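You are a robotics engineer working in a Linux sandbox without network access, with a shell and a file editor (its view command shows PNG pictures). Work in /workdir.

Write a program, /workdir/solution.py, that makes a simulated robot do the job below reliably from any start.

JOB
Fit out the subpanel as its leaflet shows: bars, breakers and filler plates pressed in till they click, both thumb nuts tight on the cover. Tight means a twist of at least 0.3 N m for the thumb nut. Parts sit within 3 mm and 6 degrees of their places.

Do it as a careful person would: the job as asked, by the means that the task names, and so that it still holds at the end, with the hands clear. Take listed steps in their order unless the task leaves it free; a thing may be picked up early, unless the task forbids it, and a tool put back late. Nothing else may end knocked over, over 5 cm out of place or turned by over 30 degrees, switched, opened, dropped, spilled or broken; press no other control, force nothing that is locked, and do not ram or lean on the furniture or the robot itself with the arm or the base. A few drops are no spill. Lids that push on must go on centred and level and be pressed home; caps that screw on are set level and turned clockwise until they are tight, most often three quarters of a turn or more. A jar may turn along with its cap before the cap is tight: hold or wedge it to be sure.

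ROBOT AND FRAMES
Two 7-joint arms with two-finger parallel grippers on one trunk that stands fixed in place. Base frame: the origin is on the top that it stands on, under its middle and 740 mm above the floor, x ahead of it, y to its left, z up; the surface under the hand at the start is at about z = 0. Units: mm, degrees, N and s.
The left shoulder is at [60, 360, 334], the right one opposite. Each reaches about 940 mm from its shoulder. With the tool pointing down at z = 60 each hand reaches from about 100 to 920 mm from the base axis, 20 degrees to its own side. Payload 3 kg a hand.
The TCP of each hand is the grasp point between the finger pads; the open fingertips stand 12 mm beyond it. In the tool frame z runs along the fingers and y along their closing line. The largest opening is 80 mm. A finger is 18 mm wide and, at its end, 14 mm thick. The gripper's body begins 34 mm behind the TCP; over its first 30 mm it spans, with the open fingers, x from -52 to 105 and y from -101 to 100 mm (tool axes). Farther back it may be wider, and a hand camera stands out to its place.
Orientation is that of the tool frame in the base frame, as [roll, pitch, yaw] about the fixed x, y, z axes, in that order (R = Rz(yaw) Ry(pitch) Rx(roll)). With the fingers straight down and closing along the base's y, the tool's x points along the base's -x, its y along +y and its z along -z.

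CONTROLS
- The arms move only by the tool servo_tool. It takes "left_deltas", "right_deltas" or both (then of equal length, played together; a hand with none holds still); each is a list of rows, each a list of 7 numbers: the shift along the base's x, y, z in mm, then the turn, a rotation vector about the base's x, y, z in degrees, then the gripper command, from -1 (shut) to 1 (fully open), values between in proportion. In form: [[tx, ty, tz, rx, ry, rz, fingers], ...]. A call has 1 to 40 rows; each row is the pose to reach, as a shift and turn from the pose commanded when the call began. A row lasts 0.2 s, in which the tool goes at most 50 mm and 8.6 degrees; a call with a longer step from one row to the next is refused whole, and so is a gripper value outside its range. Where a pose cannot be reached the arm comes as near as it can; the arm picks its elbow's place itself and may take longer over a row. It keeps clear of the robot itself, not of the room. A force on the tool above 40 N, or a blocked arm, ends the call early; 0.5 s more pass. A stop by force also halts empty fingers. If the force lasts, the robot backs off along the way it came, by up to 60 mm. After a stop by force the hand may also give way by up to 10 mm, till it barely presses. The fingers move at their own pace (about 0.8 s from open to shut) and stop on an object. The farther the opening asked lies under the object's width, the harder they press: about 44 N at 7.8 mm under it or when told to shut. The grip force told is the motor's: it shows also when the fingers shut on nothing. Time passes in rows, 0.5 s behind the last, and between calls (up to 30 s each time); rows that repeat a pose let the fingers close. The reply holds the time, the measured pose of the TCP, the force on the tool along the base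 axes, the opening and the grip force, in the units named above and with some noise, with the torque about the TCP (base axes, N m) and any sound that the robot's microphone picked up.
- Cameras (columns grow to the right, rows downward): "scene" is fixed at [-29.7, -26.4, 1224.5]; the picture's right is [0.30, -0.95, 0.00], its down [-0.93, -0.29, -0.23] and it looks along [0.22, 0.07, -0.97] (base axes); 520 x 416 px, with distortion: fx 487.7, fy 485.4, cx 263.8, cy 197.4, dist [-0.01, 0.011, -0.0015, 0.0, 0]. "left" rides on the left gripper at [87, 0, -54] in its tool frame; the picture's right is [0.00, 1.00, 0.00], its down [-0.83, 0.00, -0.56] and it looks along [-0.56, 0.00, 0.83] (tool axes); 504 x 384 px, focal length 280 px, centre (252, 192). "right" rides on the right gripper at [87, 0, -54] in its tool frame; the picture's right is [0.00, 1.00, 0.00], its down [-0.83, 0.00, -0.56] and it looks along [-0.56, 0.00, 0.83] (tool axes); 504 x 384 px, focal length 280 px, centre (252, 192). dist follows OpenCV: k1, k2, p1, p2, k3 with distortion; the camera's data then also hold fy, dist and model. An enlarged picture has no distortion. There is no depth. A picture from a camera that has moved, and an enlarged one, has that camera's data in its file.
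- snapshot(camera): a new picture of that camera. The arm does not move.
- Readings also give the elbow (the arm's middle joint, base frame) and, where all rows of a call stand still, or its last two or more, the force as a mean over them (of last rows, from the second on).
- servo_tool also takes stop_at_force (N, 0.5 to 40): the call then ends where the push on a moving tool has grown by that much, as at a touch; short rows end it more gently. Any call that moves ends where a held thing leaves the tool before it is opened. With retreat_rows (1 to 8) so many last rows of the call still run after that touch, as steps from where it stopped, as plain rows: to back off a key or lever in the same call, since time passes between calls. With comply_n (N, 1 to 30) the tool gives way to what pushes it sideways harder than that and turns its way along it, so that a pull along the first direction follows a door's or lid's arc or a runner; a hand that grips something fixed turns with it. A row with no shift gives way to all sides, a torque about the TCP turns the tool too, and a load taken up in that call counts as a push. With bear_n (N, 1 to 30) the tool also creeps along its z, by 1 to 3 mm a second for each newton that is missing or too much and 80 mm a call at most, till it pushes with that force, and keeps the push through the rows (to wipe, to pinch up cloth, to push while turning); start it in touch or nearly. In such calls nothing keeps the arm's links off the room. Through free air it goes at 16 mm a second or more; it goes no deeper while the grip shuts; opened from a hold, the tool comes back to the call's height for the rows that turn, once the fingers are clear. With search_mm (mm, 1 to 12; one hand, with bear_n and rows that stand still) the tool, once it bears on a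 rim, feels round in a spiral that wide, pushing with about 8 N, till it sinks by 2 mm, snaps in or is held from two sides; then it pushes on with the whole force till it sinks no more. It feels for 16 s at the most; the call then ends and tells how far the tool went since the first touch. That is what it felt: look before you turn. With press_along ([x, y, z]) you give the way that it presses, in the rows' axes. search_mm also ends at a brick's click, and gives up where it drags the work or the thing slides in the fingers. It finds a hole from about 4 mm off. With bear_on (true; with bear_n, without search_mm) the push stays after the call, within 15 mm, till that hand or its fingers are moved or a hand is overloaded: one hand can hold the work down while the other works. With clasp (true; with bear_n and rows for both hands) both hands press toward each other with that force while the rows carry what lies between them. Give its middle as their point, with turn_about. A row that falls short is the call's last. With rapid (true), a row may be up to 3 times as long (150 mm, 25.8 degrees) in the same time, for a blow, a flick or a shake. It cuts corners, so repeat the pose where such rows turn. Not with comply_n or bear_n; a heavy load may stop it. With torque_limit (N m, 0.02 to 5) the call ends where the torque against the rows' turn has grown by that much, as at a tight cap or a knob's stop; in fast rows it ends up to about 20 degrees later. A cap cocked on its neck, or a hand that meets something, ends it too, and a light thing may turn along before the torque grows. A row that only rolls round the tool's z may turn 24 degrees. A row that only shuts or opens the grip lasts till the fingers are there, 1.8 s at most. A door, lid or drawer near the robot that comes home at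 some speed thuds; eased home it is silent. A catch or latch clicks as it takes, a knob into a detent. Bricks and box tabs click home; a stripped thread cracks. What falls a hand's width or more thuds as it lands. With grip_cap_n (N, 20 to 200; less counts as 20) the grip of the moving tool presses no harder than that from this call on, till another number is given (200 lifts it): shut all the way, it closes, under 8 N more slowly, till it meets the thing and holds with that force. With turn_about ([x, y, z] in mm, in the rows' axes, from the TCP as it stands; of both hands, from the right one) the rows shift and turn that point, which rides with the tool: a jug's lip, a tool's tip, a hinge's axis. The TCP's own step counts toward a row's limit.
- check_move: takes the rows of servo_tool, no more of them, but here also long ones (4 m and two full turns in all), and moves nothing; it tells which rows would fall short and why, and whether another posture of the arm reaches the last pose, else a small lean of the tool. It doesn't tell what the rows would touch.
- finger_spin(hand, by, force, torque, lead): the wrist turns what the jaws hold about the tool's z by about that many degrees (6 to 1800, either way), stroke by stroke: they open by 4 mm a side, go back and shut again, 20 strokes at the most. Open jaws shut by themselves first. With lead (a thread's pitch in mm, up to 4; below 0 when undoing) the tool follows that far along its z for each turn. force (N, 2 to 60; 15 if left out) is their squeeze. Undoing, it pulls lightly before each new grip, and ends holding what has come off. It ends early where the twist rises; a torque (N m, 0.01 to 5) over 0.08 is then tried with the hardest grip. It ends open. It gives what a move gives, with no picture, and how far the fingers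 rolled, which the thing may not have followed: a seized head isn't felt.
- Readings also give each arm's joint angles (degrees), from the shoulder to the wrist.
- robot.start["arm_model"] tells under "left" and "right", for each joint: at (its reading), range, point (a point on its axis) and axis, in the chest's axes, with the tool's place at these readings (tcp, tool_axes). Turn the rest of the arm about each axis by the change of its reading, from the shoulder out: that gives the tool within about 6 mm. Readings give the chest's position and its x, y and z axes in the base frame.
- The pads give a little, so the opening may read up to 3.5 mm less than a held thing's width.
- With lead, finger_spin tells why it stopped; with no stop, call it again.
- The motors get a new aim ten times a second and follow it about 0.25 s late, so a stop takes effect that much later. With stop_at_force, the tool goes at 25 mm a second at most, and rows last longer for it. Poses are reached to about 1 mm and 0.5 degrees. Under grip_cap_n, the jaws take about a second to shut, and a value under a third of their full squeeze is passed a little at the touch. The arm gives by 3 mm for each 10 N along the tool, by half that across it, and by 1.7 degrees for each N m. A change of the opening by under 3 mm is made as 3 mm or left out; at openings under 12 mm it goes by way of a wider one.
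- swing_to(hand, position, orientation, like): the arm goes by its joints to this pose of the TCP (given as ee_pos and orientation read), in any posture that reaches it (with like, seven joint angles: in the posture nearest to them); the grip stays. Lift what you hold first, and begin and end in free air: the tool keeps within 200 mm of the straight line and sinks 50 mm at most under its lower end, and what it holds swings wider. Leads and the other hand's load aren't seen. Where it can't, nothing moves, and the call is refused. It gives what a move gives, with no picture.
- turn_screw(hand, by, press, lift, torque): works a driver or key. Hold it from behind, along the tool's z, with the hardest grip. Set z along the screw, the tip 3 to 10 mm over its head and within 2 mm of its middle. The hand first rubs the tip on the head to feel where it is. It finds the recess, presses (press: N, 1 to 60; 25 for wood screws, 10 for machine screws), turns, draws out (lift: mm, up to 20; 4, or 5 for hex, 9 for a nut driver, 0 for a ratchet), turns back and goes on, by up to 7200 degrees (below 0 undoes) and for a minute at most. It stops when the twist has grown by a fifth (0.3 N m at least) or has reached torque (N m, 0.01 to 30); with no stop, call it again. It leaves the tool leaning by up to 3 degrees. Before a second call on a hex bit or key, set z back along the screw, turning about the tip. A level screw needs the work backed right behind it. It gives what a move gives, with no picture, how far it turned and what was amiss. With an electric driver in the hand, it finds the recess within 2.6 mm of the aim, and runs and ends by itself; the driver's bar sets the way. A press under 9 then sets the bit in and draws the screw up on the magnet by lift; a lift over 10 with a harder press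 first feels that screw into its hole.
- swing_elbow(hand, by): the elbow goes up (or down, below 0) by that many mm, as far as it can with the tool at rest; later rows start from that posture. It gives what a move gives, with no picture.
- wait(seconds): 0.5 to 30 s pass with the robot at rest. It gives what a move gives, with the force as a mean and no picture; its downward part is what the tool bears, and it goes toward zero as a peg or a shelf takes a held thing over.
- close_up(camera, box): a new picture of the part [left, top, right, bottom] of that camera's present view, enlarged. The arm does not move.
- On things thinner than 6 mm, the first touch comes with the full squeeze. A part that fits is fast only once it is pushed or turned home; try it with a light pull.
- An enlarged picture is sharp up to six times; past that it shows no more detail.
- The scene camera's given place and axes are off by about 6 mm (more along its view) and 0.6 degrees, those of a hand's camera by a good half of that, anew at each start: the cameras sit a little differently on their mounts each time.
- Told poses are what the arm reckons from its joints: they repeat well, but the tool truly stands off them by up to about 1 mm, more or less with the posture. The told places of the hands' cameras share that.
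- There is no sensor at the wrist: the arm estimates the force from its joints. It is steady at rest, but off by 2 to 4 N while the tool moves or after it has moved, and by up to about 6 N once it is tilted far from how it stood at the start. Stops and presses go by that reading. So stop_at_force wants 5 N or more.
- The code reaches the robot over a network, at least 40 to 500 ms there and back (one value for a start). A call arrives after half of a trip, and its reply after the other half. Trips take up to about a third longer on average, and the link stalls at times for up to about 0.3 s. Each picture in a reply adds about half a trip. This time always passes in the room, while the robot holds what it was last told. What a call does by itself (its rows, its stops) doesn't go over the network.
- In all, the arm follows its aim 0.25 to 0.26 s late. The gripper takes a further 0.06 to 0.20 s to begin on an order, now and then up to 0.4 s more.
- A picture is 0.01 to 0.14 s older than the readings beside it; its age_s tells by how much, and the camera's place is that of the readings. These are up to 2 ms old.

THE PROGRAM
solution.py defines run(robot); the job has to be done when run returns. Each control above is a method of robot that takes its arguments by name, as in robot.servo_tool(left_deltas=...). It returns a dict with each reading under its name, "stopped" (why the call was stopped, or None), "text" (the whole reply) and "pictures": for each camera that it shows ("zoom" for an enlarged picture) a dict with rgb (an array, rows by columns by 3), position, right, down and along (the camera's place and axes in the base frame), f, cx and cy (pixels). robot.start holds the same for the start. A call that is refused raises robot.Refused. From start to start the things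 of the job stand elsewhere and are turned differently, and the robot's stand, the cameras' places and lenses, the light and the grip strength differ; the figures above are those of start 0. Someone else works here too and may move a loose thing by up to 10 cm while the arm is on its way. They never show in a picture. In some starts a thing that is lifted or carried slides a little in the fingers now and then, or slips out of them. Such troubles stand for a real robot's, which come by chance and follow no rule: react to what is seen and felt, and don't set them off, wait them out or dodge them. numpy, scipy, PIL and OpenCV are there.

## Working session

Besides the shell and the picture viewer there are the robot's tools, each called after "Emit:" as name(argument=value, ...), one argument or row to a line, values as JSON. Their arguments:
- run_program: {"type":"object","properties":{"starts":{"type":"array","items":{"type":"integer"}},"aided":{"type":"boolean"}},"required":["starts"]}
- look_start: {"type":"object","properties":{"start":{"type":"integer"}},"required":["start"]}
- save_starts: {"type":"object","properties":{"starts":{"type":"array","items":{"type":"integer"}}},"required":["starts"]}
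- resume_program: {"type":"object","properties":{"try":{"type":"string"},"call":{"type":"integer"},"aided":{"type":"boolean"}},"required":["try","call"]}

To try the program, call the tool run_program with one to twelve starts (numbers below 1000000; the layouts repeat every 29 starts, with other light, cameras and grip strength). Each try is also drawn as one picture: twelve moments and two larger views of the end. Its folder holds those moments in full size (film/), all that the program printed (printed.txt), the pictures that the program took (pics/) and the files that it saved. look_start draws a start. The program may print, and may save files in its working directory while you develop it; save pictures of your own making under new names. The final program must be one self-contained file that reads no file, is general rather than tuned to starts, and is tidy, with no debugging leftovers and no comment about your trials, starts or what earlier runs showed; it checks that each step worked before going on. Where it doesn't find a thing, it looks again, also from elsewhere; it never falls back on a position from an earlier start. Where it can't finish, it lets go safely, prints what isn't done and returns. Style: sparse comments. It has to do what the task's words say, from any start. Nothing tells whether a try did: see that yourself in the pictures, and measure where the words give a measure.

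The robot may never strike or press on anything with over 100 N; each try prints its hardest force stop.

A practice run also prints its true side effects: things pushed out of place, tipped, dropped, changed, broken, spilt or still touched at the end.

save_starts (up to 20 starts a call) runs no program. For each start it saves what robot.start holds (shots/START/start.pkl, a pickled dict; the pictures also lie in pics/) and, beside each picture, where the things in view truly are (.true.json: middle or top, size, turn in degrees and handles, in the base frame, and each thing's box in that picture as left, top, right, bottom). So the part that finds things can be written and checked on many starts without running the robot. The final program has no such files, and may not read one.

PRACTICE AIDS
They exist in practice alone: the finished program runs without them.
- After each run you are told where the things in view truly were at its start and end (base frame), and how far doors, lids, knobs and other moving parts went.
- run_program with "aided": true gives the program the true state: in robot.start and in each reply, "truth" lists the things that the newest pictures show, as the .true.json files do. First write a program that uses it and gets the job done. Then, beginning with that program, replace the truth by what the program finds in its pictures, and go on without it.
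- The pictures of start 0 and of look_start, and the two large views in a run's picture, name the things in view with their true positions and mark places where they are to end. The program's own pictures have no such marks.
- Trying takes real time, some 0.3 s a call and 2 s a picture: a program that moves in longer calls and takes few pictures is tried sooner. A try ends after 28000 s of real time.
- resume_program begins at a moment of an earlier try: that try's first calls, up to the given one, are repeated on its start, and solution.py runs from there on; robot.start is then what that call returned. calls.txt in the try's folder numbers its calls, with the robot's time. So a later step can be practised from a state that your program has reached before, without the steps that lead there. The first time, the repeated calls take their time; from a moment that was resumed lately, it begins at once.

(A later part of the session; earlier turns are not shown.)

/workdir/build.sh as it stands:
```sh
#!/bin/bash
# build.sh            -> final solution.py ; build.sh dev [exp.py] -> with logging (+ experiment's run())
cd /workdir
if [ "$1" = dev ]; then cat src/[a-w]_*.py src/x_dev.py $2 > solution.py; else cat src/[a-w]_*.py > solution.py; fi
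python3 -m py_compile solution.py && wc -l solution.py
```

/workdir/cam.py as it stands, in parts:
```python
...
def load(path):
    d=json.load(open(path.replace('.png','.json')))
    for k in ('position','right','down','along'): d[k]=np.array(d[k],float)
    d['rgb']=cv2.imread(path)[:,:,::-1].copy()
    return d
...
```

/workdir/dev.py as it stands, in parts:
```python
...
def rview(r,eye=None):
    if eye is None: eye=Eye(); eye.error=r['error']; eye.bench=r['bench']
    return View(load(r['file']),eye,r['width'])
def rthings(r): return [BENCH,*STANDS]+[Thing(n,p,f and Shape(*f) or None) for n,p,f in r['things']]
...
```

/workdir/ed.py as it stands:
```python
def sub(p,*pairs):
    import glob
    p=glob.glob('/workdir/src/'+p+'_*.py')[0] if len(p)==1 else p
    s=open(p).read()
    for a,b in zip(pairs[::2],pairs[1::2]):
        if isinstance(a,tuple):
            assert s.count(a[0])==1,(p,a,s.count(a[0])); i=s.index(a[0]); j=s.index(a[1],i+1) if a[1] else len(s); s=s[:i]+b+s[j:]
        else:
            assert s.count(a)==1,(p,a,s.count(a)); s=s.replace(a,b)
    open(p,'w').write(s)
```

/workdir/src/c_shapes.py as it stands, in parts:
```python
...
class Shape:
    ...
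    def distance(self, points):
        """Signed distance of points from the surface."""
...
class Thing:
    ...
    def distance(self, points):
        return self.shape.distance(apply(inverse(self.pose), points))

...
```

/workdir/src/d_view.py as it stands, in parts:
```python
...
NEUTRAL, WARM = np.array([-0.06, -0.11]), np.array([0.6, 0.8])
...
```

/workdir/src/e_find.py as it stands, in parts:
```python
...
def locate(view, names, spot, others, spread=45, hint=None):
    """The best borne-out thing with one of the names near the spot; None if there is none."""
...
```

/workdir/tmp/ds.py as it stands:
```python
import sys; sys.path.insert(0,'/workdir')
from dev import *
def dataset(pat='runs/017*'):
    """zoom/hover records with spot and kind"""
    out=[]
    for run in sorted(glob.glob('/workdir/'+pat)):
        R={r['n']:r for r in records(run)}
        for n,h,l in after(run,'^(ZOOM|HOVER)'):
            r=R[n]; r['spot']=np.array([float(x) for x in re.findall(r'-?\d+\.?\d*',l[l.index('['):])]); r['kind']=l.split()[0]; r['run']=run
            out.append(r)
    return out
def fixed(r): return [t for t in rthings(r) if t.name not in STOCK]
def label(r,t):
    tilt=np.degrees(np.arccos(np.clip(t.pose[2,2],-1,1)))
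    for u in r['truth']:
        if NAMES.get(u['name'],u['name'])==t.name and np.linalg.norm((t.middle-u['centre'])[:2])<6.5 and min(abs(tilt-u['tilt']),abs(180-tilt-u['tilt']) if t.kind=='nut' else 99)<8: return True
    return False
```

View /workdir/tmp/a.png

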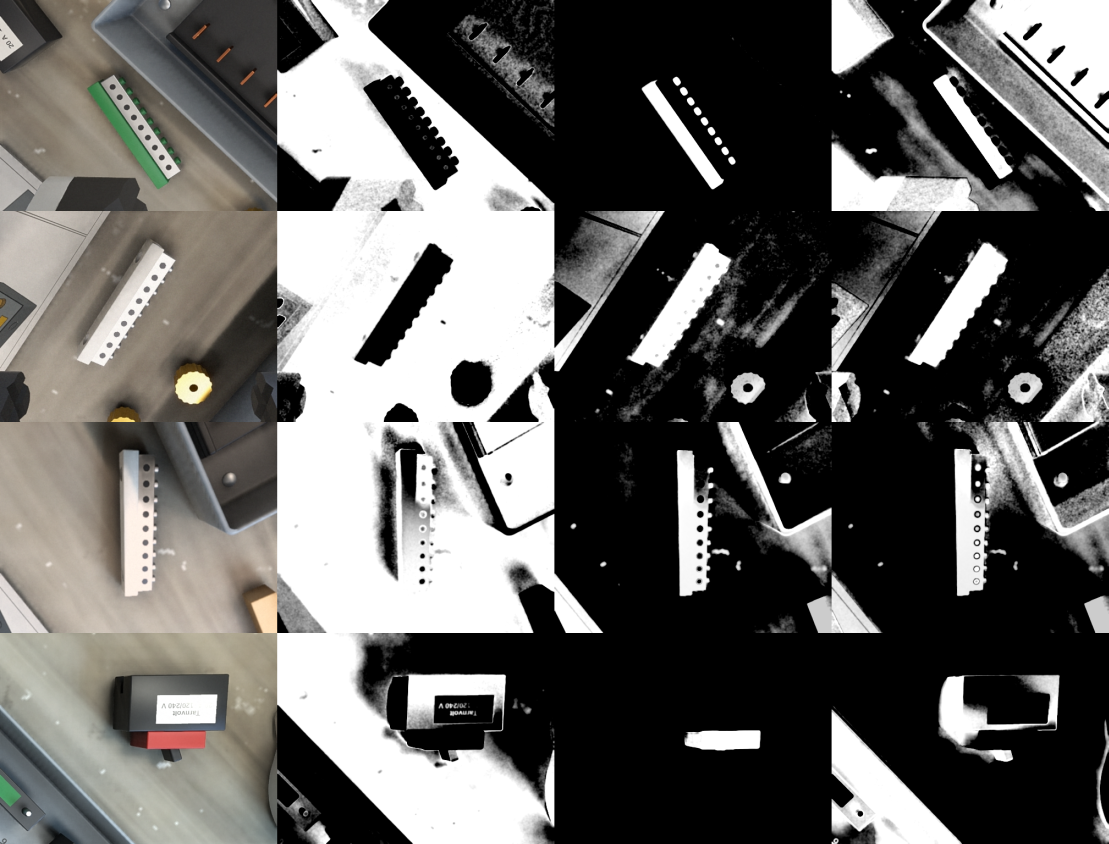

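```bash
cd /workdir && export OMP_NUM_THREADS=1; python3 - <<'E'
from ed import sub
sub('d',("\n        def level(values","        out = []"),"""        glare = np.clip((self.smooth.max(2) - 235) / 15, 0, 1)
        light += 0.2 * np.clip((self.smooth.mean(2) - 205) / 45, 0, 1)

        def level(values, weight):
            small = cv2.resize(np.dstack([values, weight > 0]) * weight[..., None], None, fx=1 / 8, fy=1 / 8, interpolation=cv2.INTER_AREA)
            small = cv2.GaussianBlur(small, (0, 0), min(self.focal / 45, 25))
            return cv2.resize(small[..., :-1] / (small[..., -1:] + 0.03), self.size)

        for turn_number in range(3):
            bare = (np.linalg.norm(hue - 0.3 * (hue @ WARM)[..., None] * WARM, axis=2) < 0.045) & (light > -1.2) & (light < 0.6)
            if bare.mean() > 0.15:
                light -= 0 if turn_number else np.quantile(light[bare], 0.6)
                weight = bare * np.exp(-np.square(light / np.where(light > 0, 0.22, 0.35)))
                hue -= level(hue, weight)
                light -= level(light, weight)
        noise = 0.02 + 1.2 / (self.smooth.mean(2) + 6)
""")
sub('d',"for turn_number in range(3):","for first in (True, False, False):","light -= 0 if turn_number else np.quantile(light[bare], 0.6)","light -= first * np.quantile(light[bare], 0.6)")
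E
python3 tmp/k4.py 94:202 94:389 94:169 5:118;  python3 tmp/k2.py; python3 - <<'E'
import sys; sys.path.insert(0,'/workdir'); sys.path.insert(0,'/workdir/tmp')
from ds import *
D=pickle.load(open('tmp/cands2.pkl','rb'))
for r,C in D:
    key=f"{r['run'][14:]}:{r['n']}"
    if key in '4:416 4:562 106:166 90:154 90:156 92:103 92:219 92:330 94:187 94:194 94:202 94:235 94:343 94:424 88:149 90:256 94:229 94:264 94:363'.split():
        v=rview(r); T=[t for t in rthings(r) if not(t.name in r['names'] and np.linalg.norm((t.middle-r['spot'])[:2])<12)]
        t=locate(v,r['names'],r['spot'],T); print(key,t and (label(r,t),round(float(t.trust),2)),[o.name for o in T[1:] if o.distance(r['spot'])<12],end=' | ')
E
```

```text
[254. 241. 231.] 0.59 [-0.03 -0.05]
[180. 183. 188.] 0.32 [-0.09 -0.12]
[254. 242. 232.] 0.59 [-0.03 -0.06]
[191. 181. 168.] 0.3 [-0.02 -0.03]
[192. 180. 168.] 0.3 [-0.02 -0.03]
thumb nut 68 share [0.8  0.97] match [0.64 0.86] fail 0
red breaker 49 share [0.67 0.83] match [0.69 0.95] fail 1
blue breaker 66 share [0.65 0.78] match [0.8  0.91] fail 3
green bar 54 share [0.77 0.91] match [0.61 0.86] fail 0
filler plate 40 share [0.85 1.  ] match [0.94 0.99] fail 1
yellow breaker 36 share [0.68 0.79] match [0.76 0.95] fail 1
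main breaker 37 share [0.72 0.85] match [0.86 0.95] fail 0
white bar 108 share [0.53 0.88] match [0.66 0.87] fail 5
LOW | 5:112 blbr 0.71 0.66 | 5:118 blbr 0.68 0.69 | 88:91 grba 0.67 0.63 | 88:149 whba 0.49 0.59 | 88:471 blbr 0.63 0.64 | 90:256 whba 0.43 0.70 | 92:96 fipl 0.42 0.89 | 94:103 rebr 0.72 0.55 | 94:229 whba 0.41 0.62 | 94:264 whba 0.43 0.63 | 94:363 whba 0.31 0.71 | 96:117 yebr 0.91 0.94
FALSE | 4:563 fipl 0.53 0.68 | 5:94 fipl 0.61 0.64 | 5:101 fipl 0.75 0.50 | 100:121 fipl 0.63 0.64 | 105:226 grba 0.60 0.70 | 90:121 fipl 0.51 0.75 | 90:148 fipl 0.75 0.92 | 92:124 fipl 0.59 0.63 | 92:219 whba 0.56 0.93 | 94:121 fipl 0.74 0.51 | 94:229 whba 0.56 0.83 | 95:129 fipl 0.70 0.64 | 95:140 fipl 0.83 0.95 | 96:95 fipl 0.51 0.76 | 96:107 fipl 0.61 0.72 | 96:140 thnu 0.46 0.79 | 97:135 fipl 0.59 0.72
4:416 None [] | 4:562 None ['blue breaker'] | 106:166 None ['green bar'] | 88:149 None [] | 90:154 None [] | 90:156 (True, 0.42) [] | 90:256 None [] | 92:103 None [] | 92:219 (False, 0.52) [] | 92:330 None [] | 94:187 (True, 0.72) [] | 94:194 (True, 0.68) [] | 94:202 (True, 0.53) [] | 94:229 (False, 0.29) [] | 94:235 (True, 0.56) [] | 94:264 None [] | 94:343 (False, 0.46) [] | 94:363 (True, 0.79) ['filler plate'] | 94:424 (True, 0.77) ['filler plate'] | 
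```

View /workdir/tmp/a.png

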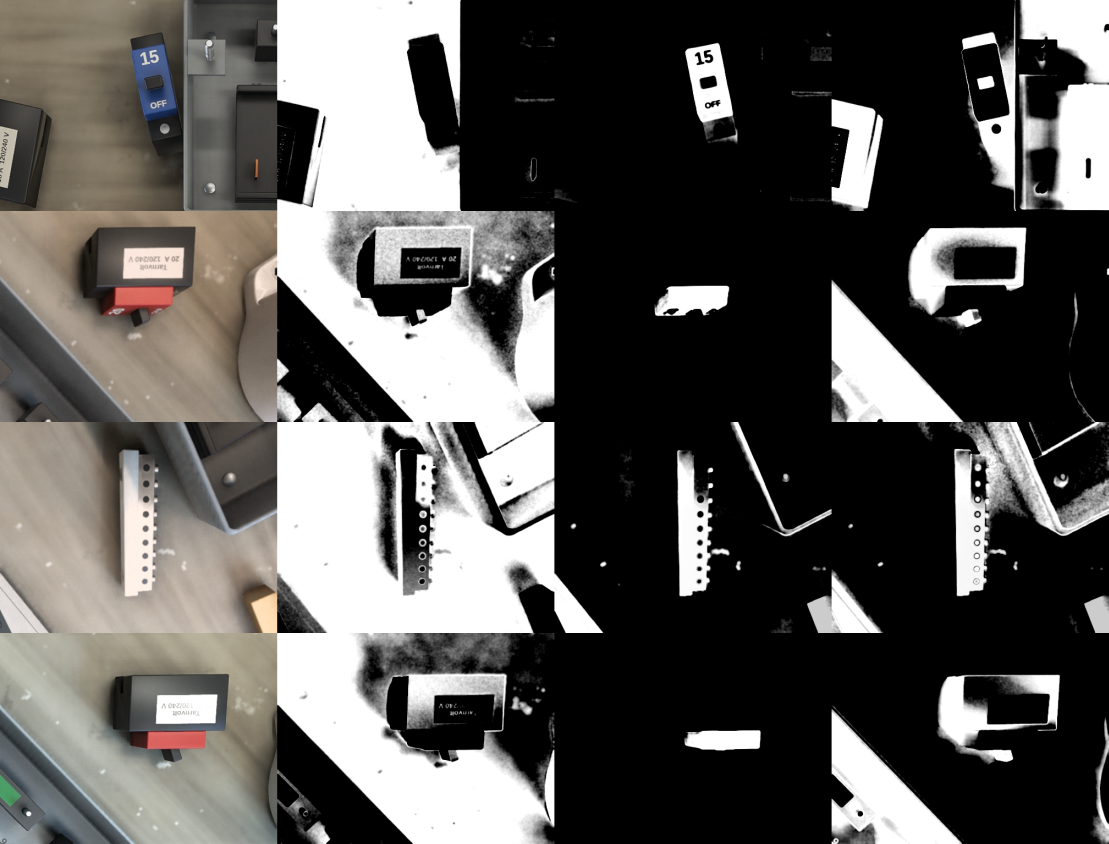

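```bash
cd /workdir && cp -r src bak/run028 && ./build.sh dev && wc -l src/*.py solution.py && ls
```

```text
2041 solution.py
    71 src/a_head.py
    81 src/b_kin.py
   210 src/c_shapes.py
   228 src/d_view.py
   222 src/e_find.py
    42 src/f_clear.py
   259 src/g_arm.py
   182 src/h_room.py
   237 src/i_grasp.py
   184 src/j_hands.py
   223 src/k_job.py
   102 src/x_dev.py
  2041 solution.py
  4082 total
__pycache__
at.sh
ba.py
bak
base.py
build.sh
cam.py
dev.py
ed.py
lg.sh
lg2.sh
mont.py
pics
runs
shots
show.py
sm.py
solution.py
src
start0
tmp
vw.py
```

```bash
cd /workdir && cat src/k_job.py src/x_dev.py
```

```text
# ---------------------------------------------------------------- the job

# The leaflet's steps: each part, and where it goes in the subpanel's frame.
STEPS = [("white bar", (-HOLDER_X, HOLDER_Y, HOLDER_Z)),
         ("green bar", (HOLDER_X, HOLDER_Y, HOLDER_Z)),
         ("main breaker", (SLOTS[:2].mean(), ROW_Y, PLATE_Z)),
         *[(f"{colour} breaker", (x, ROW_Y, PLATE_Z)) for colour, x in zip(("red", "blue", "blue", "yellow", "red", "blue"), SLOTS[2:])],
         ("cover", (0, 0, RIM_Z + 1)),
         *[("thumb nut", (x, STUD_Y, RIM_Z + 4)) for x in (-STUD_X, STUD_X)],
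         *[("filler plate", (x, ROW_Y, RIM_Z - 3.5)) for x in SLOTS[8:]]]
LEAD_IN = {"bar": 14, "breaker": 17, "cover": 28, "nut": 22, "plate": 12}
TIGHT, STROKE = 0.35, 170.0


class Fitter(Handler):
    """Works through the leaflet."""

    def __init__(self, robot):
        super().__init__(robot, [name for name, _ in STEPS])
        self.faults = []

    def puts(self, part, place, choices):
        """The ways in which an arm can put the part in its place with one of these grasps."""
        seats = twins(part.at(self.panel.pose @ shift(*place)))
        return holds(self.arms, [(seat, grasp) for grasp in choices if can_seat(part, grasp) for seat in seats], self.things, 6, 0.2)

    def sight_panel(self, arm, place):
        """The subpanel's pose as this arm sees it from where it stands."""
        view = arm.look(apply(self.panel.pose, place), 200)
        pose, share = fit(self.panel, [view], self.others(self.panel) + [arm.held], (3, 3, 0.3, 0.02, 0.02, 0.3),
                          (4, 3, 2, 1.2, 0.8), self.panel.pose @ shift(*place))
        return pose if share > 0.45 else self.panel.pose

    def aim(self, arm, target):
        """The tool pose that brings the load to the target, as it now sits in the fingers."""
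        self.gauge(arm)
        if not can_seat(arm.load, arm.grasp):
            raise Setback(f"the {arm.load.name} has slid in the fingers")
        return target @ inverse(arm.load.pose)

    def press_home(self, arm, tool):
        arm.clicked = False
        arm.feel(above(tool, -3), 1, 7)
        if arm.pose[2, 3] > tool[2, 3] + 4:
            arm.bear(20, search_mm=3)
        if not arm.clicked and arm.pose[2, 3] < tool[2, 3] + 4:
            arm.bear(30)
            if not arm.clicked:
                arm.feel(above(arm.pose, -2), 0.5, 6, hold=2)
        arm.ease()
        if not arm.clicked:
            raise Setback(f"the {arm.load.name} did not click")

    def lay_on(self, arm, tool):
        arm.feel(above(tool, -3), 1, 7)
        if arm.pose[2, 3] > tool[2, 3] + 4:
            arm.bear(12, search_mm=4)
        arm.ease()
        if arm.pose[2, 3] > tool[2, 3] + 4:
            raise Setback("the cover did not go over the studs")

    def screw_on(self, arm, tool):
        arm.feel(above(tool, 5), 0.5, 6)
        arm.bear(10, search_mm=3)
        arm.move(stepped(arm.pose, np.r_[0, 0, 0, -90 * Z]), 16, bear_n=6, turn_about=(arm.held.middle - arm.pose[:3, 3]).tolist())
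        arm.ease()
        self.gauge(arm)
        if arm.held.pose[2, 3] > STUD_TOP - 5:
            raise Setback("the thumb nut did not go onto its stud")
        nut = self.release(arm, 9)
        spare = arm.chain.high[6] - 20 - arm.joints[6] - STROKE
        start = turn(Z, np.clip(-spare, 90, STROKE) + between(DOWN, arm.pose)[5]) @ DOWN
        start[:3, 3] = *nut.middle[:2], RIM_Z + 25.5  # the fingertips pass over the breakers
        tight = 0
        for _ in range(25):
            arm.move(start, hold=1)
            arm.grip(0)
            if arm.width < 20:
                self.doubts.append(nut)
                raise Setback("the thumb nut came off its stud")
            stopped = arm.move(start @ turn(Z, STROKE), torque_limit=TIGHT)
            arm.grip(35)
            tight = tight + 1 if "torque" in (stopped or "") else 0
            if tight == 2:
                return
        self.faults.append("a thumb nut was not felt to get tight")

    def seat(self, put, place):
        arm, part, kind = put.arm, put.arm.load, put.arm.load.kind
        with self.working(arm, put.pose @ inverse(arm.load.pose)):
            self.aim(arm, put.pose)
            panel = self.sight_panel(arm, place)
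            target = panel @ inverse(self.panel.pose) @ put.pose
            aside = shift(*3 * panel[:3, 0] * (kind in ("breaker", "plate")))
            for height in (75, LEAD_IN[kind] + 5):
                arm.feel(above(aside @ target @ inverse(arm.load.pose), height), hold=1)
            tool = self.aim(arm, target)
            arm.feel(above(tool, LEAD_IN[kind]), 2, 15, hold=2)
            if arm.pose[2, 3] > tool[2, 3] + LEAD_IN[kind] + 8:
                raise Setback(f"something is in the way of the {arm.load.name}")
            {"cover": self.lay_on, "nut": self.screw_on}.get(kind, self.press_home)(arm, tool)
            if arm.load:
                self.release(arm, 8)
            self.panel.shape = self.panel.shape.joined(part.shape, place)
            self.wanted[part.name] -= 1

    def next_moves(self, name, arm, grasp, puts):
        """How many more grasps the part needs before it goes in, and the one that puts it in, if that is the next."""
        for put in puts:
            if put.arm is arm and put.grasp is grasp:
                return 0, put
        if stands_it_up(name, grasp):
            return 1, None
        for least in (12, 7, 3) if not name.endswith("breaker") else ():
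            for put in puts:
                if put.arm is not arm and elbow_room(grasp, put.grasp) > least:
                    return 1.6 - least / 20, put
        return 2, None

    def best_pick(self, part, puts):
        found = picks(self.arms, part, grasps(part.name) + top_grasps(part, SKEWS), self.others(part), 2.5)
        for pick in found if puts else ():
            moves, put = self.next_moves(part.name, pick.arm, pick.grasp.square or pick.grasp, puts)
            pick.cost += 5 * moves + (put or puts[0]).cost
        return min(found, key=COST, default=None)

    def restage(self, arm, puts):
        """Sets the load down so that the next grasp is as good as can be."""
        part, upright, spots = arm.load, stands_it_up(arm.load.name, arm.grasp), self.free_spots(arm.load)
        rests = [rest for rest, _ in RESTS.get(part.kind, [(np.eye(4), 1)]) if np.abs(rest).max(0).min() > 0.97]
        as_held, found = DOWN @ part.pose, []
        for rest in [*rests, as_held]:
            if found and (upright or rest is as_held):
                break
            poses = [squared(part.at(settled(part.shape, twin @ shift(*-part.shape.middle)))) for twin in twins(part.at(rest))[:2]]
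            if rest is as_held:
                poses = [max(above(rest, 14), settled(part.shape, rest), key=lambda pose: pose[2, 3])]
            poses = np.array([shift(*spot[:2]) @ turn(Z, yaw) @ pose for spot in spots for yaw in range(0, 360, 30) for pose in poses])
            poses = poses[gaps(poses, part.shape, self.others(BENCH)) > 12][:120]
            for drop in holds([arm], [(pose, arm.grasp) for pose in poses], self.things, 14, -1)[:10 if upright else 5]:
                pick = self.best_pick(part.at(drop.pose), puts)
                drop.cost += (pick.cost if pick else 50) + apart(arm.held.pose, drop.pose)[1] / 200
                found.append(drop)
        if not found:
            raise Setback(f"no place to set the {part.name} down")
        self.set_down(arm, min(found, key=COST).pose)

    def fetch(self, name, puts):
        """Picks up a part of this name, or else slides one to where it can be picked up, or else clears its neighbour away."""
        parts = self.named(name)
        choices = [(pick, part) for part in parts if (pick := self.best_pick(part, puts))]
        if choices:
            return self.pick(*min(choices, key=lambda choice: choice[0].cost))
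        for part in parts:
            if way := best_drag(self.arms, part, self.others(part)):
                return self.drag(part, *way)
        for other in sorted(self.named(*KEY_PAINTS), key=lambda other: np.linalg.norm(other.middle - parts[0].middle))[:4]:
            if pick := self.best_pick(other, []):
                return self.pick(pick, other)
        raise Setback(f"no way to get hold of the {name}")

    def advance(self, name, place):
        """Makes the next move toward putting a part in its place."""
        arm = next((arm for arm in self.arms if arm.load), None)
        if arm:
            self.check_load(arm)
            if arm.load.name != name:
                return self.restage(arm, [])
        puts = self.puts(Thing(name, np.eye(4)), place, grasps(name) + ([arm.grasp] if arm else []))
        if not arm:
            self.account(name)
            return self.fetch(name, puts)
        moves, put = self.next_moves(name, arm, arm.grasp, puts)
        arm.tries += 1
        if not put or arm.tries > 2:
            self.restage(arm, puts)
        elif moves:
            self.hand_over(arm, put.grasp)
        else:
            self.seat(put, place)

    def put_in(self, name, place):
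        count, trouble = self.wanted[name], "it took too many moves"
        for arm in self.arms:
            arm.failed, arm.refused = [], []
        for _ in range(30):
            try:
                self.advance(name, place)
            except Setback as setback:
                trouble = setback
            if self.wanted[name] < count:
                return
        raise Setback(trouble)

    def stand_back(self):
        for arm in self.arms * 4:
            with contextlib.suppress(Setback):
                self.check_load(arm)
                if arm.load:
                    self.restage(arm, [])
        for arm in self.arms:
            if arm.load:
                with contextlib.suppress(Setback), arm.dip():
                    arm.feel(above(arm.pose, -arm.pose[2, 3]), force=7)
                    self.things.append(self.release(arm))
        for arm in self.arms * 2:
            with contextlib.suppress(Setback):
                arm.park()


def run(robot):
    fitter, steps = Fitter(robot), list(STEPS)
    try:
        fitter.get_bearings()
        while steps:
            fitter.put_in(*steps[0])
            steps.pop(0)
    except Setback as setback:
        fitter.faults.append(f"{setback}, so these are not fitted: {', '.join(name for name, _ in steps)}")
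    fitter.stand_back()
    print(f"Not done: {'; '.join(fitter.faults)}." if fitter.faults else "The subpanel is fitted out.")


import time, pickle, traceback, sys
LOG=open('log.txt','w')
def log(*a):
    with np.printoptions(precision=2,suppress=True,linewidth=200): print(*[round(float(x),2) if isinstance(x,(float,np.floating)) else x for x in a],file=LOG,flush=True)
def v6(T): return between(np.eye(4),T)
PICS=open('pics.pkl','wb'); TRUTH={}; NCALL=[0]
NAMES={'white neutral bar':'white bar','green ground bar':'green bar','white main breaker':'main breaker','subpanel cover':'cover','cover rest':'rest','subpanel leaflet':'leaflet'}
_call=Arm.call
def _logged(s,control,**a):
    NCALL[0]+=1
    who='<'.join(f.name for f in traceback.extract_stack()[-2:-5:-1])
    try: r=_call(s,control,**a); NCALL[0]+='left the tool' in (r['stopped'] or '')
    except Setback as e:
        log('#',NCALL[0],s.hand[0],who,'REFUSED',e,s.joints.tolist(),np.round(a.get('like',0),1).tolist(),s.other.joints.tolist()); NCALL[0]-=1; raise
    if control in('snapshot','close_up'):
        TRUTH['last']=r.get('truth',[])
        pickle.dump(dict(n=NCALL[0],who=who,hand=s.hand,truth=TRUTH['last'],error=s.eye.error,bench=s.eye.bench,width=s.width,joints=s.joints,things=[(t.name,t.pose,t.shape.blocks if t.name=='panel' else None) for t in s.things[5:]],load=s.load and (s.load.name,s.load.pose)),PICS); PICS.flush()
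        for t in r.get('truth',[]): TRUTH[(NAMES.get(t['name'],t['name']),tuple(t['centre']))]=t
        log('#',NCALL[0],s.hand[0],who,control)
    else:
        ex=[l for l in r['text'].split('\n') if l and not l.startswith(('t:','left_','right_','chest','left joints','right joints'))]
        log('#',NCALL[0],s.hand[0],who,r.get('t'),s.reading('ee_pos'),'F',s.reading('wrist_force'),'w',s.width,*(('T',s.reading('wrist_torque'),s.joints.round()) if 'screw_on' in who else ()),{k:v for k,v in a.items() if not k.endswith('deltas') and k not in('hand','position','orientation','like')} or '',*ex)
    return r
Arm.call=_logged
def spy(owner,name,show):
    f=getattr(owner,name) if owner else globals()[name]
    def g(*a,**k):
        t=time.process_time(); r=f(*a,**k); log('  ',name,f'{time.process_time()-t:.1f}s',*show(r,*a)); return r
    if owner: setattr(owner,name,g)
    else: globals()[name]=g
def th(t): return (t.name,t.middle,'z',t.pose[:3,2],'x',t.pose[:3,0],t.trust) if t else (None,)
spy(None,'locate',lambda r,v,n,s,*a:(n,np.array(s),'->',*th(r)))
spy(None,'tumbled',lambda r,*a:th(r))
spy(Room,'best_fit',lambda r,*a:th(r))
spy(Room,'calibrate',lambda r,s,arm:(v6(arm.eye.error),v6(s.panel.pose)))
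def dump(room,f='world.pkl'):
    pickle.dump(dict(things=[(t.name,t.pose,t.shape.blocks if t.name=="panel" else None) for t in room.things[5:]],wanted=room.wanted,doubts=[(t.name,t.pose) for t in room.doubts],eyes=[(a.eye.error,a.eye.bench) for a in room.arms],loads=[a.load and (a.load.name,a.load.pose,a.grasp.width) for a in room.arms],truth=TRUTH),open(f,'wb'))
def audit(room):
    seen=set()
    for t in room.things[6:]:
        c=[(np.linalg.norm((t.middle-k[1])[:2]),k) for k in TRUTH if k!='last' and k[0]==t.name]
        d,k=min(c) if c else (999,None)
        tilt=np.degrees(np.arccos(np.clip(t.pose[2,2],-1,1)))
        if d<15: seen.add(k)
        if t.name!='leaflet': log('AUDIT','ok' if d<6 and abs(tilt-TRUTH[k]['tilt'])<3 else 'BAD',t.name,t.middle,d,tilt,k and TRUTH[k]['tilt'],t.trust)
    for k in TRUTH:
        if k!='last' and k[0] in KEY_PAINTS and k not in seen: log('AUDIT MISSED',k)
_fit=fit; SHARES=[]
def fit(*a,**k):
    r=_fit(*a,**k); SHARES.append(r[1]); return r
_gauge=Handler.gauge
def gauge(s,arm): SHARES.clear(); return _gauge(s,arm)
Handler.gauge=gauge
spy(Handler,'gauge',lambda r,s,arm:(r,SHARES[0],max(SHARES),*(gr(arm.grasp)[1:] if arm.load else ())))
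spy(Fitter,'sight_panel',lambda r,s,arm,*a:(SHARES[-1],between(s.panel.pose,r)))
_route=Arm.route
def route(s,goal):
    try: return _route(s,goal)
    except Setback: log('NOROUTE',s.hand,s.joints.tolist(),goal.round(1).tolist(),s.other.joints.tolist()); raise
Arm.route=route
def restore(room,w):
    room.things+=[Thing(n,p,f and Shape(*f) or None) for n,p,f in w['things']]; room.panel=room.named('panel')[0]
    if 'wanted' in w: room.wanted=w['wanted']; room.doubts=[Thing(*d) for d in w.get('doubts',[]) if len(d)==2]
    for a,(e,b),l in zip(room.arms,w['eyes'],w['loads']): a.eye.error=e; a.eye.bench=b; a.load=l and Thing(*l[:2]); a.grasp=l and Grasp(inverse(l[1]),l[2]); a.opening=0 if l else a.width
def pre(owner,name,show):
    f=getattr(owner,name)
    def g(*a,**k):
        log('>>',name,*show(*a)); return f(*a,**k)
    setattr(owner,name,g)
def gr(g): return (g.width,g.pose[:3,3],g.pose[:3,2])
pre(Handler,'pick',lambda s,h,p:(p.name,p.middle,h.arm.hand,h.cost,*gr(h.grasp)))
pre(Handler,'hand_over',lambda s,a,g:gr(g))
pre(Handler,'set_down',lambda s,a,p:(p[:3,3],p[:3,2]))
pre(Fitter,'seat',lambda s,p,pl:(p.arm.load.name,p.arm.hand,p.cost,(p.pose@p.grasp.pose)[:3,0]))
pre(Handler,'drag',lambda s,p,h,q:(p.name,p.middle,h.arm.hand,h.cost,(p.at(q[-1]).middle-p.middle)[:2],between(h.pose,q[-1])[5],*gr(h.grasp)))
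pre(Room,'take_stock',lambda s,p,*a:(np.array(p[:2]),list(s.missing()) if len(s.missing())<3 else ''))
pre(Fitter,'put_in',lambda s,n,p:(n,'call',NCALL[0],'t',s.left.readings['t']))
_adv=Fitter.advance
def advance(s,*a):
    try: return _adv(s,*a)
    except Setback as e: log('SETBACK',NCALL[0],e); raise
    finally: dump(s,f'w{NCALL[0]}.pkl')
Fitter.advance=advance
_gb=Room.get_bearings
def get_bearings(s): _gb(s); audit(s) if TRUTH.get('last') else 0; dump(s); dump(s,f'w{NCALL[0]}.pkl')
Room.get_bearings=get_bearings
_run=run
def run(robot):
    try: _run(robot)
    except Exception: log('CRASH',*[l for l in traceback.format_exc().split('\n') if '~~' not in l][-6:]); print('CRASH')
    log('END cpu',time.process_time(),'calls',NCALL[0])
_init=Room.__init__
def init(s,robot,*a):
    if robot.start['t']>0:
        s0=pickle.load(open('/workdir/shots/0/start.pkl','rb')); robot.start['pictures']=s0['pictures']; robot.start.setdefault('arm_model',s0['arm_model'])
    _init(s,robot,*a)
Room.__init__=init
def resume(run,n):
    NCALL[0]=n; w=pickle.load(open(f'/workdir/runs/{run}/w{n}.pkl','rb'))
    Room.get_bearings=lambda s:restore(s,w); del STEPS[:14-sum(w['wanted'].values())]
```

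```bash
cd /workdir; cat src/a_head.py src/g_arm.py
```

```text
"""Fits out the subpanel with two arms: bars, breakers, cover, thumb nuts and filler plates."""
import collections
import contextlib
import functools
import itertools
import operator
import re
from dataclasses import dataclass, field

import cv2
import numpy as np
from scipy.sparse.csgraph import dijkstra
from scipy.spatial.transform import Rotation

X, Y, Z = np.eye(3)
HANDS = ("left", "right")
CHANCE = np.random.default_rng(0)


# ---------------------------------------------------------------- poses (4 x 4, mm and degrees)

def shift(x=0.0, y=0.0, z=0.0):
    pose = np.eye(4)
    pose[:3, 3] = x, y, z
    return pose


def turn(axis, degrees=1.0):
    pose = np.eye(4)
    pose[:3, :3] = cv2.Rodrigues(np.radians(degrees) * np.asarray(axis, float))[0]
    return pose


def inverse(pose):
    out = np.eye(4)
    out[:3, :3] = pose[:3, :3].T
    out[:3, 3] = -pose[:3, :3].T @ pose[:3, 3]
    return out


def apply(pose, points):
    return np.asarray(points, float) @ pose[:3, :3].T + pose[:3, 3]


def between(start, end):
    """Shift and rotation vector, in base axes, that lead from one pose to the other."""
    spin = Rotation.from_matrix(end[:3, :3] @ start[:3, :3].T).as_rotvec(degrees=True)
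    return np.r_[end[:3, 3] - start[:3, 3], spin]


def stepped(pose, step):
    out = turn(step[3:]) @ pose
    out[:3, 3] = pose[:3, 3] + step[:3]
    return out


def apart(a, b):
    step = between(a, b)
    return np.linalg.norm(step[:3]), np.linalg.norm(step[3:])


def unit(v):
    v = np.asarray(v, float)
    return v / (np.linalg.norm(v, axis=-1, keepdims=True) + 1e-12)


def above(pose, height):
    return shift(z=height) @ pose


DOWN = turn(Y, 180)


# ---------------------------------------------------------------- one arm

GUARD, FOOT_GUARD, WRIST_GUARDS = 18.0, 22.0, (138, 138, 240)  # the robot refuses to bring its own links any nearer to each other
SWING_FOLD = 159.0  # it swings to no tighter elbow than this, though it servos there
PARKS = np.array([[-55.0, -15, 0, 125, 0, 70, 0], [0, -35, 0, 90, 0, 100, 0]])


class Setback(Exception):
    """A step did not go as planned."""


class Refusal(Setback):
    """The robot declined a call."""


def unfolded(joints):
    return joints + np.maximum(0, joints[..., 3:4] - SWING_FOLD) * (0, 0, 0, -1, 0, 1, 0)


class Arm:
    """An arm with its hand and camera; `load` is the thing held, with its pose in the tool frame."""

    def __init__(self, robot, hand, readings, things):
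        self.robot, self.hand, self.readings, self.things = robot, hand, readings, things
        self.chain, self.eye = Chain(robot.start, hand), Eye()
        self.opening, self.load, self.grasp, self.other = 80.0, None, None, None
        self.goal, self.refused, self.failed, self.tries, self.clicked = self.joints, [], [], 0, False

    def reading(self, name):
        return np.array(self.readings[f"{self.hand}_{name}"], float)

    @property
    def pose(self):
        pose = shift(*self.reading("ee_pos"))
        pose[:3, :3] = Rotation.from_euler("xyz", self.reading("orientation"), degrees=True).as_matrix()
        return pose

    @property
    def joints(self):
        return self.reading("joint angles")

    @property
    def width(self):
        return float(self.reading("width"))

    @property
    def held(self):
        return self.load.at(self.pose @ self.load.pose)

    def call(self, control, **arguments):
        try:
            reply = getattr(self.robot, control)(**arguments)
        except self.robot.Refused as refusal:
            raise Refusal(f"{control} was refused: {refusal}") from refusal
        self.readings.update(reply)
        self.clicked |= bool(re.search("heard:.*(snap|click)", reply["text"]))
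        if "would meet" in reply["text"]:
            self.refused.append(self.goal)
        if "left the tool" in (reply["stopped"] or ""):
            self.readings.update(self.robot.wait(seconds=1.5))
        return reply

    def room(self, joints, others=PARKS, working=False):
        """Clearance of each posture from the things, the arm itself and the other arm in the best of its given postures.

        A working hand may come near the things, so only the links are then kept from them."""
        tools, balls = self.chain.body(joints)
        carried = [Thing("hand", np.eye(4), gripper(round(self.width)))] + ([self.load] if self.load and not working else [])

        def from_balls(middles, radii):
            local = (middles - tools[:, None, :3, 3]) @ tools[:, :3, :3]
            return [(thing.distance(local) - radii).min(1) for thing in carried]

        def from_things(things):
            return [] if working else [gaps(tools @ thing.pose, thing.shape, things) for thing in carried]

        def from_other(posture):
            (tool,), (theirs,) = self.other.chain.body(posture)
            hand, load = Thing("hand", tool, gripper(round(self.other.width))), self.other.load
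            shoulder = theirs[:2].mean(0) + np.outer((-160, 160, 0), unit(theirs[1] - theirs[0]))
            return np.min([(np.linalg.norm(balls[:, :, None] - theirs, axis=3) - Chain.RADII[:, None] - Chain.RADII).min((1, 2)) - GUARD,
                           (np.linalg.norm(balls[:, -1:] - shoulder, axis=2) - WRIST_GUARDS).min(1),
                           (hand.distance(balls) - Chain.RADII).min(1), *from_balls(theirs, Chain.RADII),
                           *from_things([hand, load.at(tool @ load.pose)] if load else [hand])], 0)

        least = [np.max([from_other(posture) for posture in np.atleast_2d(others)], 0),
                 *from_balls(balls[:, :9], Chain.RADII[:9]), *from_things([*self.things, CLUTTER]),
                 gaps(tools, carried[0].shape, FEET, 70) - FOOT_GUARD]
        for thing in self.things:
            if thing.shape.radius > 100:
                first = 5 if thing.name == "arm base" else 0
                least.append((thing.distance(balls[:, first:]) - Chain.RADII[first:]).min(1) - GUARD * (thing.name == "mast"))
        return np.min(least, 0)

    def postures(self, targets, margin=10.0):
        """The easiest clear posture for each target, and its cost (infinite where there is none)."""
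        targets = np.asarray(targets)
        seeds = self.chain.seeds(targets)
        best, cost = seeds[0].copy(), np.full(len(targets), np.inf)
        for group, ease in ((seeds[:3], 1.0), (seeds[3:], 0.2)):
            wanted = np.flatnonzero(np.isinf(cost))
            if len(wanted):
                joints, strain = self.chain.solve(np.tile(targets[wanted], (len(group), 1, 1)), group[:, wanted].reshape(-1, 7), ease=ease)
                for posture, matters in ((joints, True), (unfolded(joints), joints[:, 3] > SWING_FOLD)):
                    some = np.flatnonzero(np.isfinite(strain) & matters)
                    if len(some):
                        strain[some[self.room(posture[some]) < margin]] = np.inf
                for posture in self.refused:
                    strain[np.abs(joints - posture)[:, :6].max(1) < 6] += 40
                strain = (strain + 0.5 * (joints[:, 3] > SWING_FOLD)).reshape(len(group), -1)
                best[wanted], cost[wanted] = joints[strain.argmin(0) * len(wanted) + np.arange(len(wanted))], strain.min(0)
        return best, cost

    def swing(self, joints, pose=None, splits=3):
        """Goes to a posture; a move that the robot refuses is halved, and at last left to the servo."""
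        pose = self.chain.forward(joints)[0][0] if pose is None else pose
        orientation = Rotation.from_matrix(pose[:3, :3]).as_euler("xyz", degrees=True)
        try:
            reply = self.call("swing_to", hand=self.hand, position=pose[:3, 3].tolist(), orientation=orientation.tolist(), like=joints.tolist())
        except Refusal:
            if splits:
                self.swing((self.joints + joints) / 2, None, splits - 1)
                self.swing(joints, pose, splits - 1)
            elif self.move(pose, 15):
                raise
            return
        if reply["stopped"] or apart(self.pose, pose)[0] > 15:
            raise Setback(f"the {self.hand} arm did not get through: {reply['stopped']}")

    def route(self, goal):
        """Postures that lead to the goal with straight moves of the joints, clear of everything."""
        ends = np.array([self.joints, goal])
        tools = self.chain.forward(ends)[0]
        wanted = np.minimum(25, self.room(ends, self.other.joints) - 3)

        def leg(a, b):
            return np.linspace(a, b, int(np.abs(b - a).max() / 1.5) + 2)

        def clear(joints):
            grown = wanted + np.maximum(0, np.abs(joints[:, None] - ends).max(2) - 10) / 2
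            return self.room(joints, self.other.joints) > np.minimum(25, grown.min(1))

        if clear(leg(*ends)).all():
            return self.stages(leg(*ends))
        raised = [self.chain.solve(shift(z=rise) @ tools @ shift(z=-back), ends, 20, 0)[0] for rise, back in ((70, 0), (0, 120), (150, 60))]
        tucked = np.array([[end[0], -25, 0, 115, 0, 85, end[6]] for end in ends])
        stops = np.concatenate([*raised, tucked, [pair.mean(0) for pair in (*raised, tucked)]])
        stops = np.concatenate([stops, *[stops + CHANCE.normal(0, spread, stops.shape) for spread in (8, 15, 25, 40)]])
        stops = np.clip(stops, self.chain.low + 10, self.chain.high - 15)
        stops = np.concatenate([ends, stops[clear(stops)]])
        costs, sound = np.abs(stops[:, None] - stops).max(2) + 30, set()
        for _ in range(250):
            onward, way = dijkstra(costs, indices=1, return_predecessors=True)[1], [0]
            while onward[way[-1]] >= 0:
                way.append(onward[way[-1]])
            if way == [0]:
                break
            for a, b in zip(way, way[1:]):
                if (a, b) not in sound and not clear(leg(stops[a], stops[b])).all():
                    costs[a, b] = costs[b, a] = np.inf
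                    break
                sound.add((a, b))
            else:
                return [stop for a, b in zip(way, way[1:]) for stop in self.stages(leg(stops[a], stops[b]))]
        raise Setback(f"no clear way for the {self.hand} arm")

    def stages(self, leg):
        """Halves a leg till the tool neither strays nor sinks much on any piece."""
        places = self.chain.forward(leg)[0][:, :3, 3]
        stray = np.linalg.norm(places - np.linspace(places[0], places[-1], len(leg)), axis=1).max()
        if stray < 150 and places[:, 2].min() > places[[0, -1], 2].min() - 30:
            return [leg[-1]]
        return self.stages(leg[:len(leg) // 2 + 1]) + self.stages(leg[len(leg) // 2:])

    def travel(self, pose, joints, alone=True):
        if alone:
            park = max(PARKS, key=lambda park: min(self.room(joints, park)[0], 35) - np.abs(park - self.other.joints).max() / 20)
            try:
                self.other.park(park)
            except Setback:
                self.park()
                self.other.park(park)
        if self.joints[3] > SWING_FOLD + 2:
            self.move(self.chain.forward(unfolded(self.joints))[0][0], 12)
        self.goal = joints
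        *stops, last = self.route(unfolded(joints))
        for stop in stops:
            self.swing(stop)
        folded = joints[3] > SWING_FOLD
        self.swing(last, None if folded else pose)
        if folded and self.move(pose, 12):
            raise Setback(f"the {self.hand} arm cannot fold so far")
        self.call("wait", seconds=0.5)

    def park(self, posture=PARKS[0]):
        if np.abs(self.joints - posture).max() > 10:
            self.travel(None, posture, alone=False)

    def move(self, target, pace=30.0, hold=0, **options):
        """Goes straight to the target at `pace` mm a row; gives why it did not get there, if it did not."""
        step = between(self.pose, target)
        count = min(40 - hold, int(max(np.linalg.norm(step[:3]) / pace, np.linalg.norm(step[3:]) / min(8.0, pace / 2))) + 1)
        rows = [[*(step * min(1.0, k / count)).tolist(), self.opening / 40 - 1] for k in range(1, count + hold + 1)]
        stopped = self.call("servo_tool", **{f"{self.hand}_deltas": rows}, **options)["stopped"]
        return stopped or ("fell short" if max(apart(self.pose, target)) > 3 else None)

    def feel(self, target, pace=5.0, force=10.0, hold=0):
        """Goes slowly to the target, or till the tool touches something."""
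        return self.move(target, pace, hold, stop_at_force=force)

    def bear(self, force, **options):
        self.move(self.pose, hold=12, bear_n=force, press_along=[0, 0, -1], **options)

    @contextlib.contextmanager
    def dip(self):
        """However the work inside ends, the hand then rises to where it was."""
        height = self.pose[2, 3]
        try:
            yield
        finally:
            for _ in range(3):
                if self.pose[2, 3] < height - 4:
                    self.move(above(self.pose, height - self.pose[2, 3]), 12, hold=1)

    def ease(self):
        """Gives way till the tool barely presses."""
        for _ in range(3):
            force = self.reading("wrist_force")
            if np.linalg.norm(force) > 7:
                self.move(shift(*force * (0.2, 0.2, 0.3)) @ self.pose, 5)

    def grip(self, opening):
        self.opening = float(np.clip(opening, 0, 80))
        self.move(self.pose, hold=1)

    def look(self, point=None, size=170.0):
        """A picture of all in sight, or an enlarged one that spans `size` mm round a point."""
        if point is None:
            return View(self.call("snapshot", camera=self.hand)["pictures"][self.hand], self.eye, self.width)
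        lens = self.robot.start["pictures"][self.hand]
        full = np.array(lens["rgb"].shape[1::-1], float)
        local = apply(inverse(self.pose @ Eye.MOUNT @ self.eye.error), point)
        half = full / 2 * np.clip(lens["f"] * size / max(local[2], 1) / full[1], 1 / 6, 1)
        middle = np.clip((lens["cx"], lens["cy"]) + lens["f"] * local[:2] / max(local[2], 1), half, full - half)
        reply = self.call("close_up", camera=self.hand, box=np.r_[middle - half, middle + half].tolist())
        return View(reply["pictures"]["zoom"], self.eye, self.width)

    def face(self, point, distance, yaws=range(0, 360, 45), leans=(6, 20, 34)):
        """Brings the camera to look down at the point, from the handiest of these directions."""
        ways = list(itertools.product(yaws, leans))
        poses = np.array([turn(Z, yaw) @ turn(Y, 34 - lean) @ DOWN for yaw, lean in ways])
        poses[:, :3, 3] = point - (poses @ Eye.MOUNT @ shift(z=distance))[:, :3, 3]
        joints, cost = self.postures(poses, 25)
        cost += np.abs(joints - self.joints).max(1) / 100 + np.array(ways)[:, 1] / 30
        if np.isinf(cost.min()):
            raise Setback(f"the {self.hand} camera cannot get a view")
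        self.travel(poses[cost.argmin()], joints[cost.argmin()])
```

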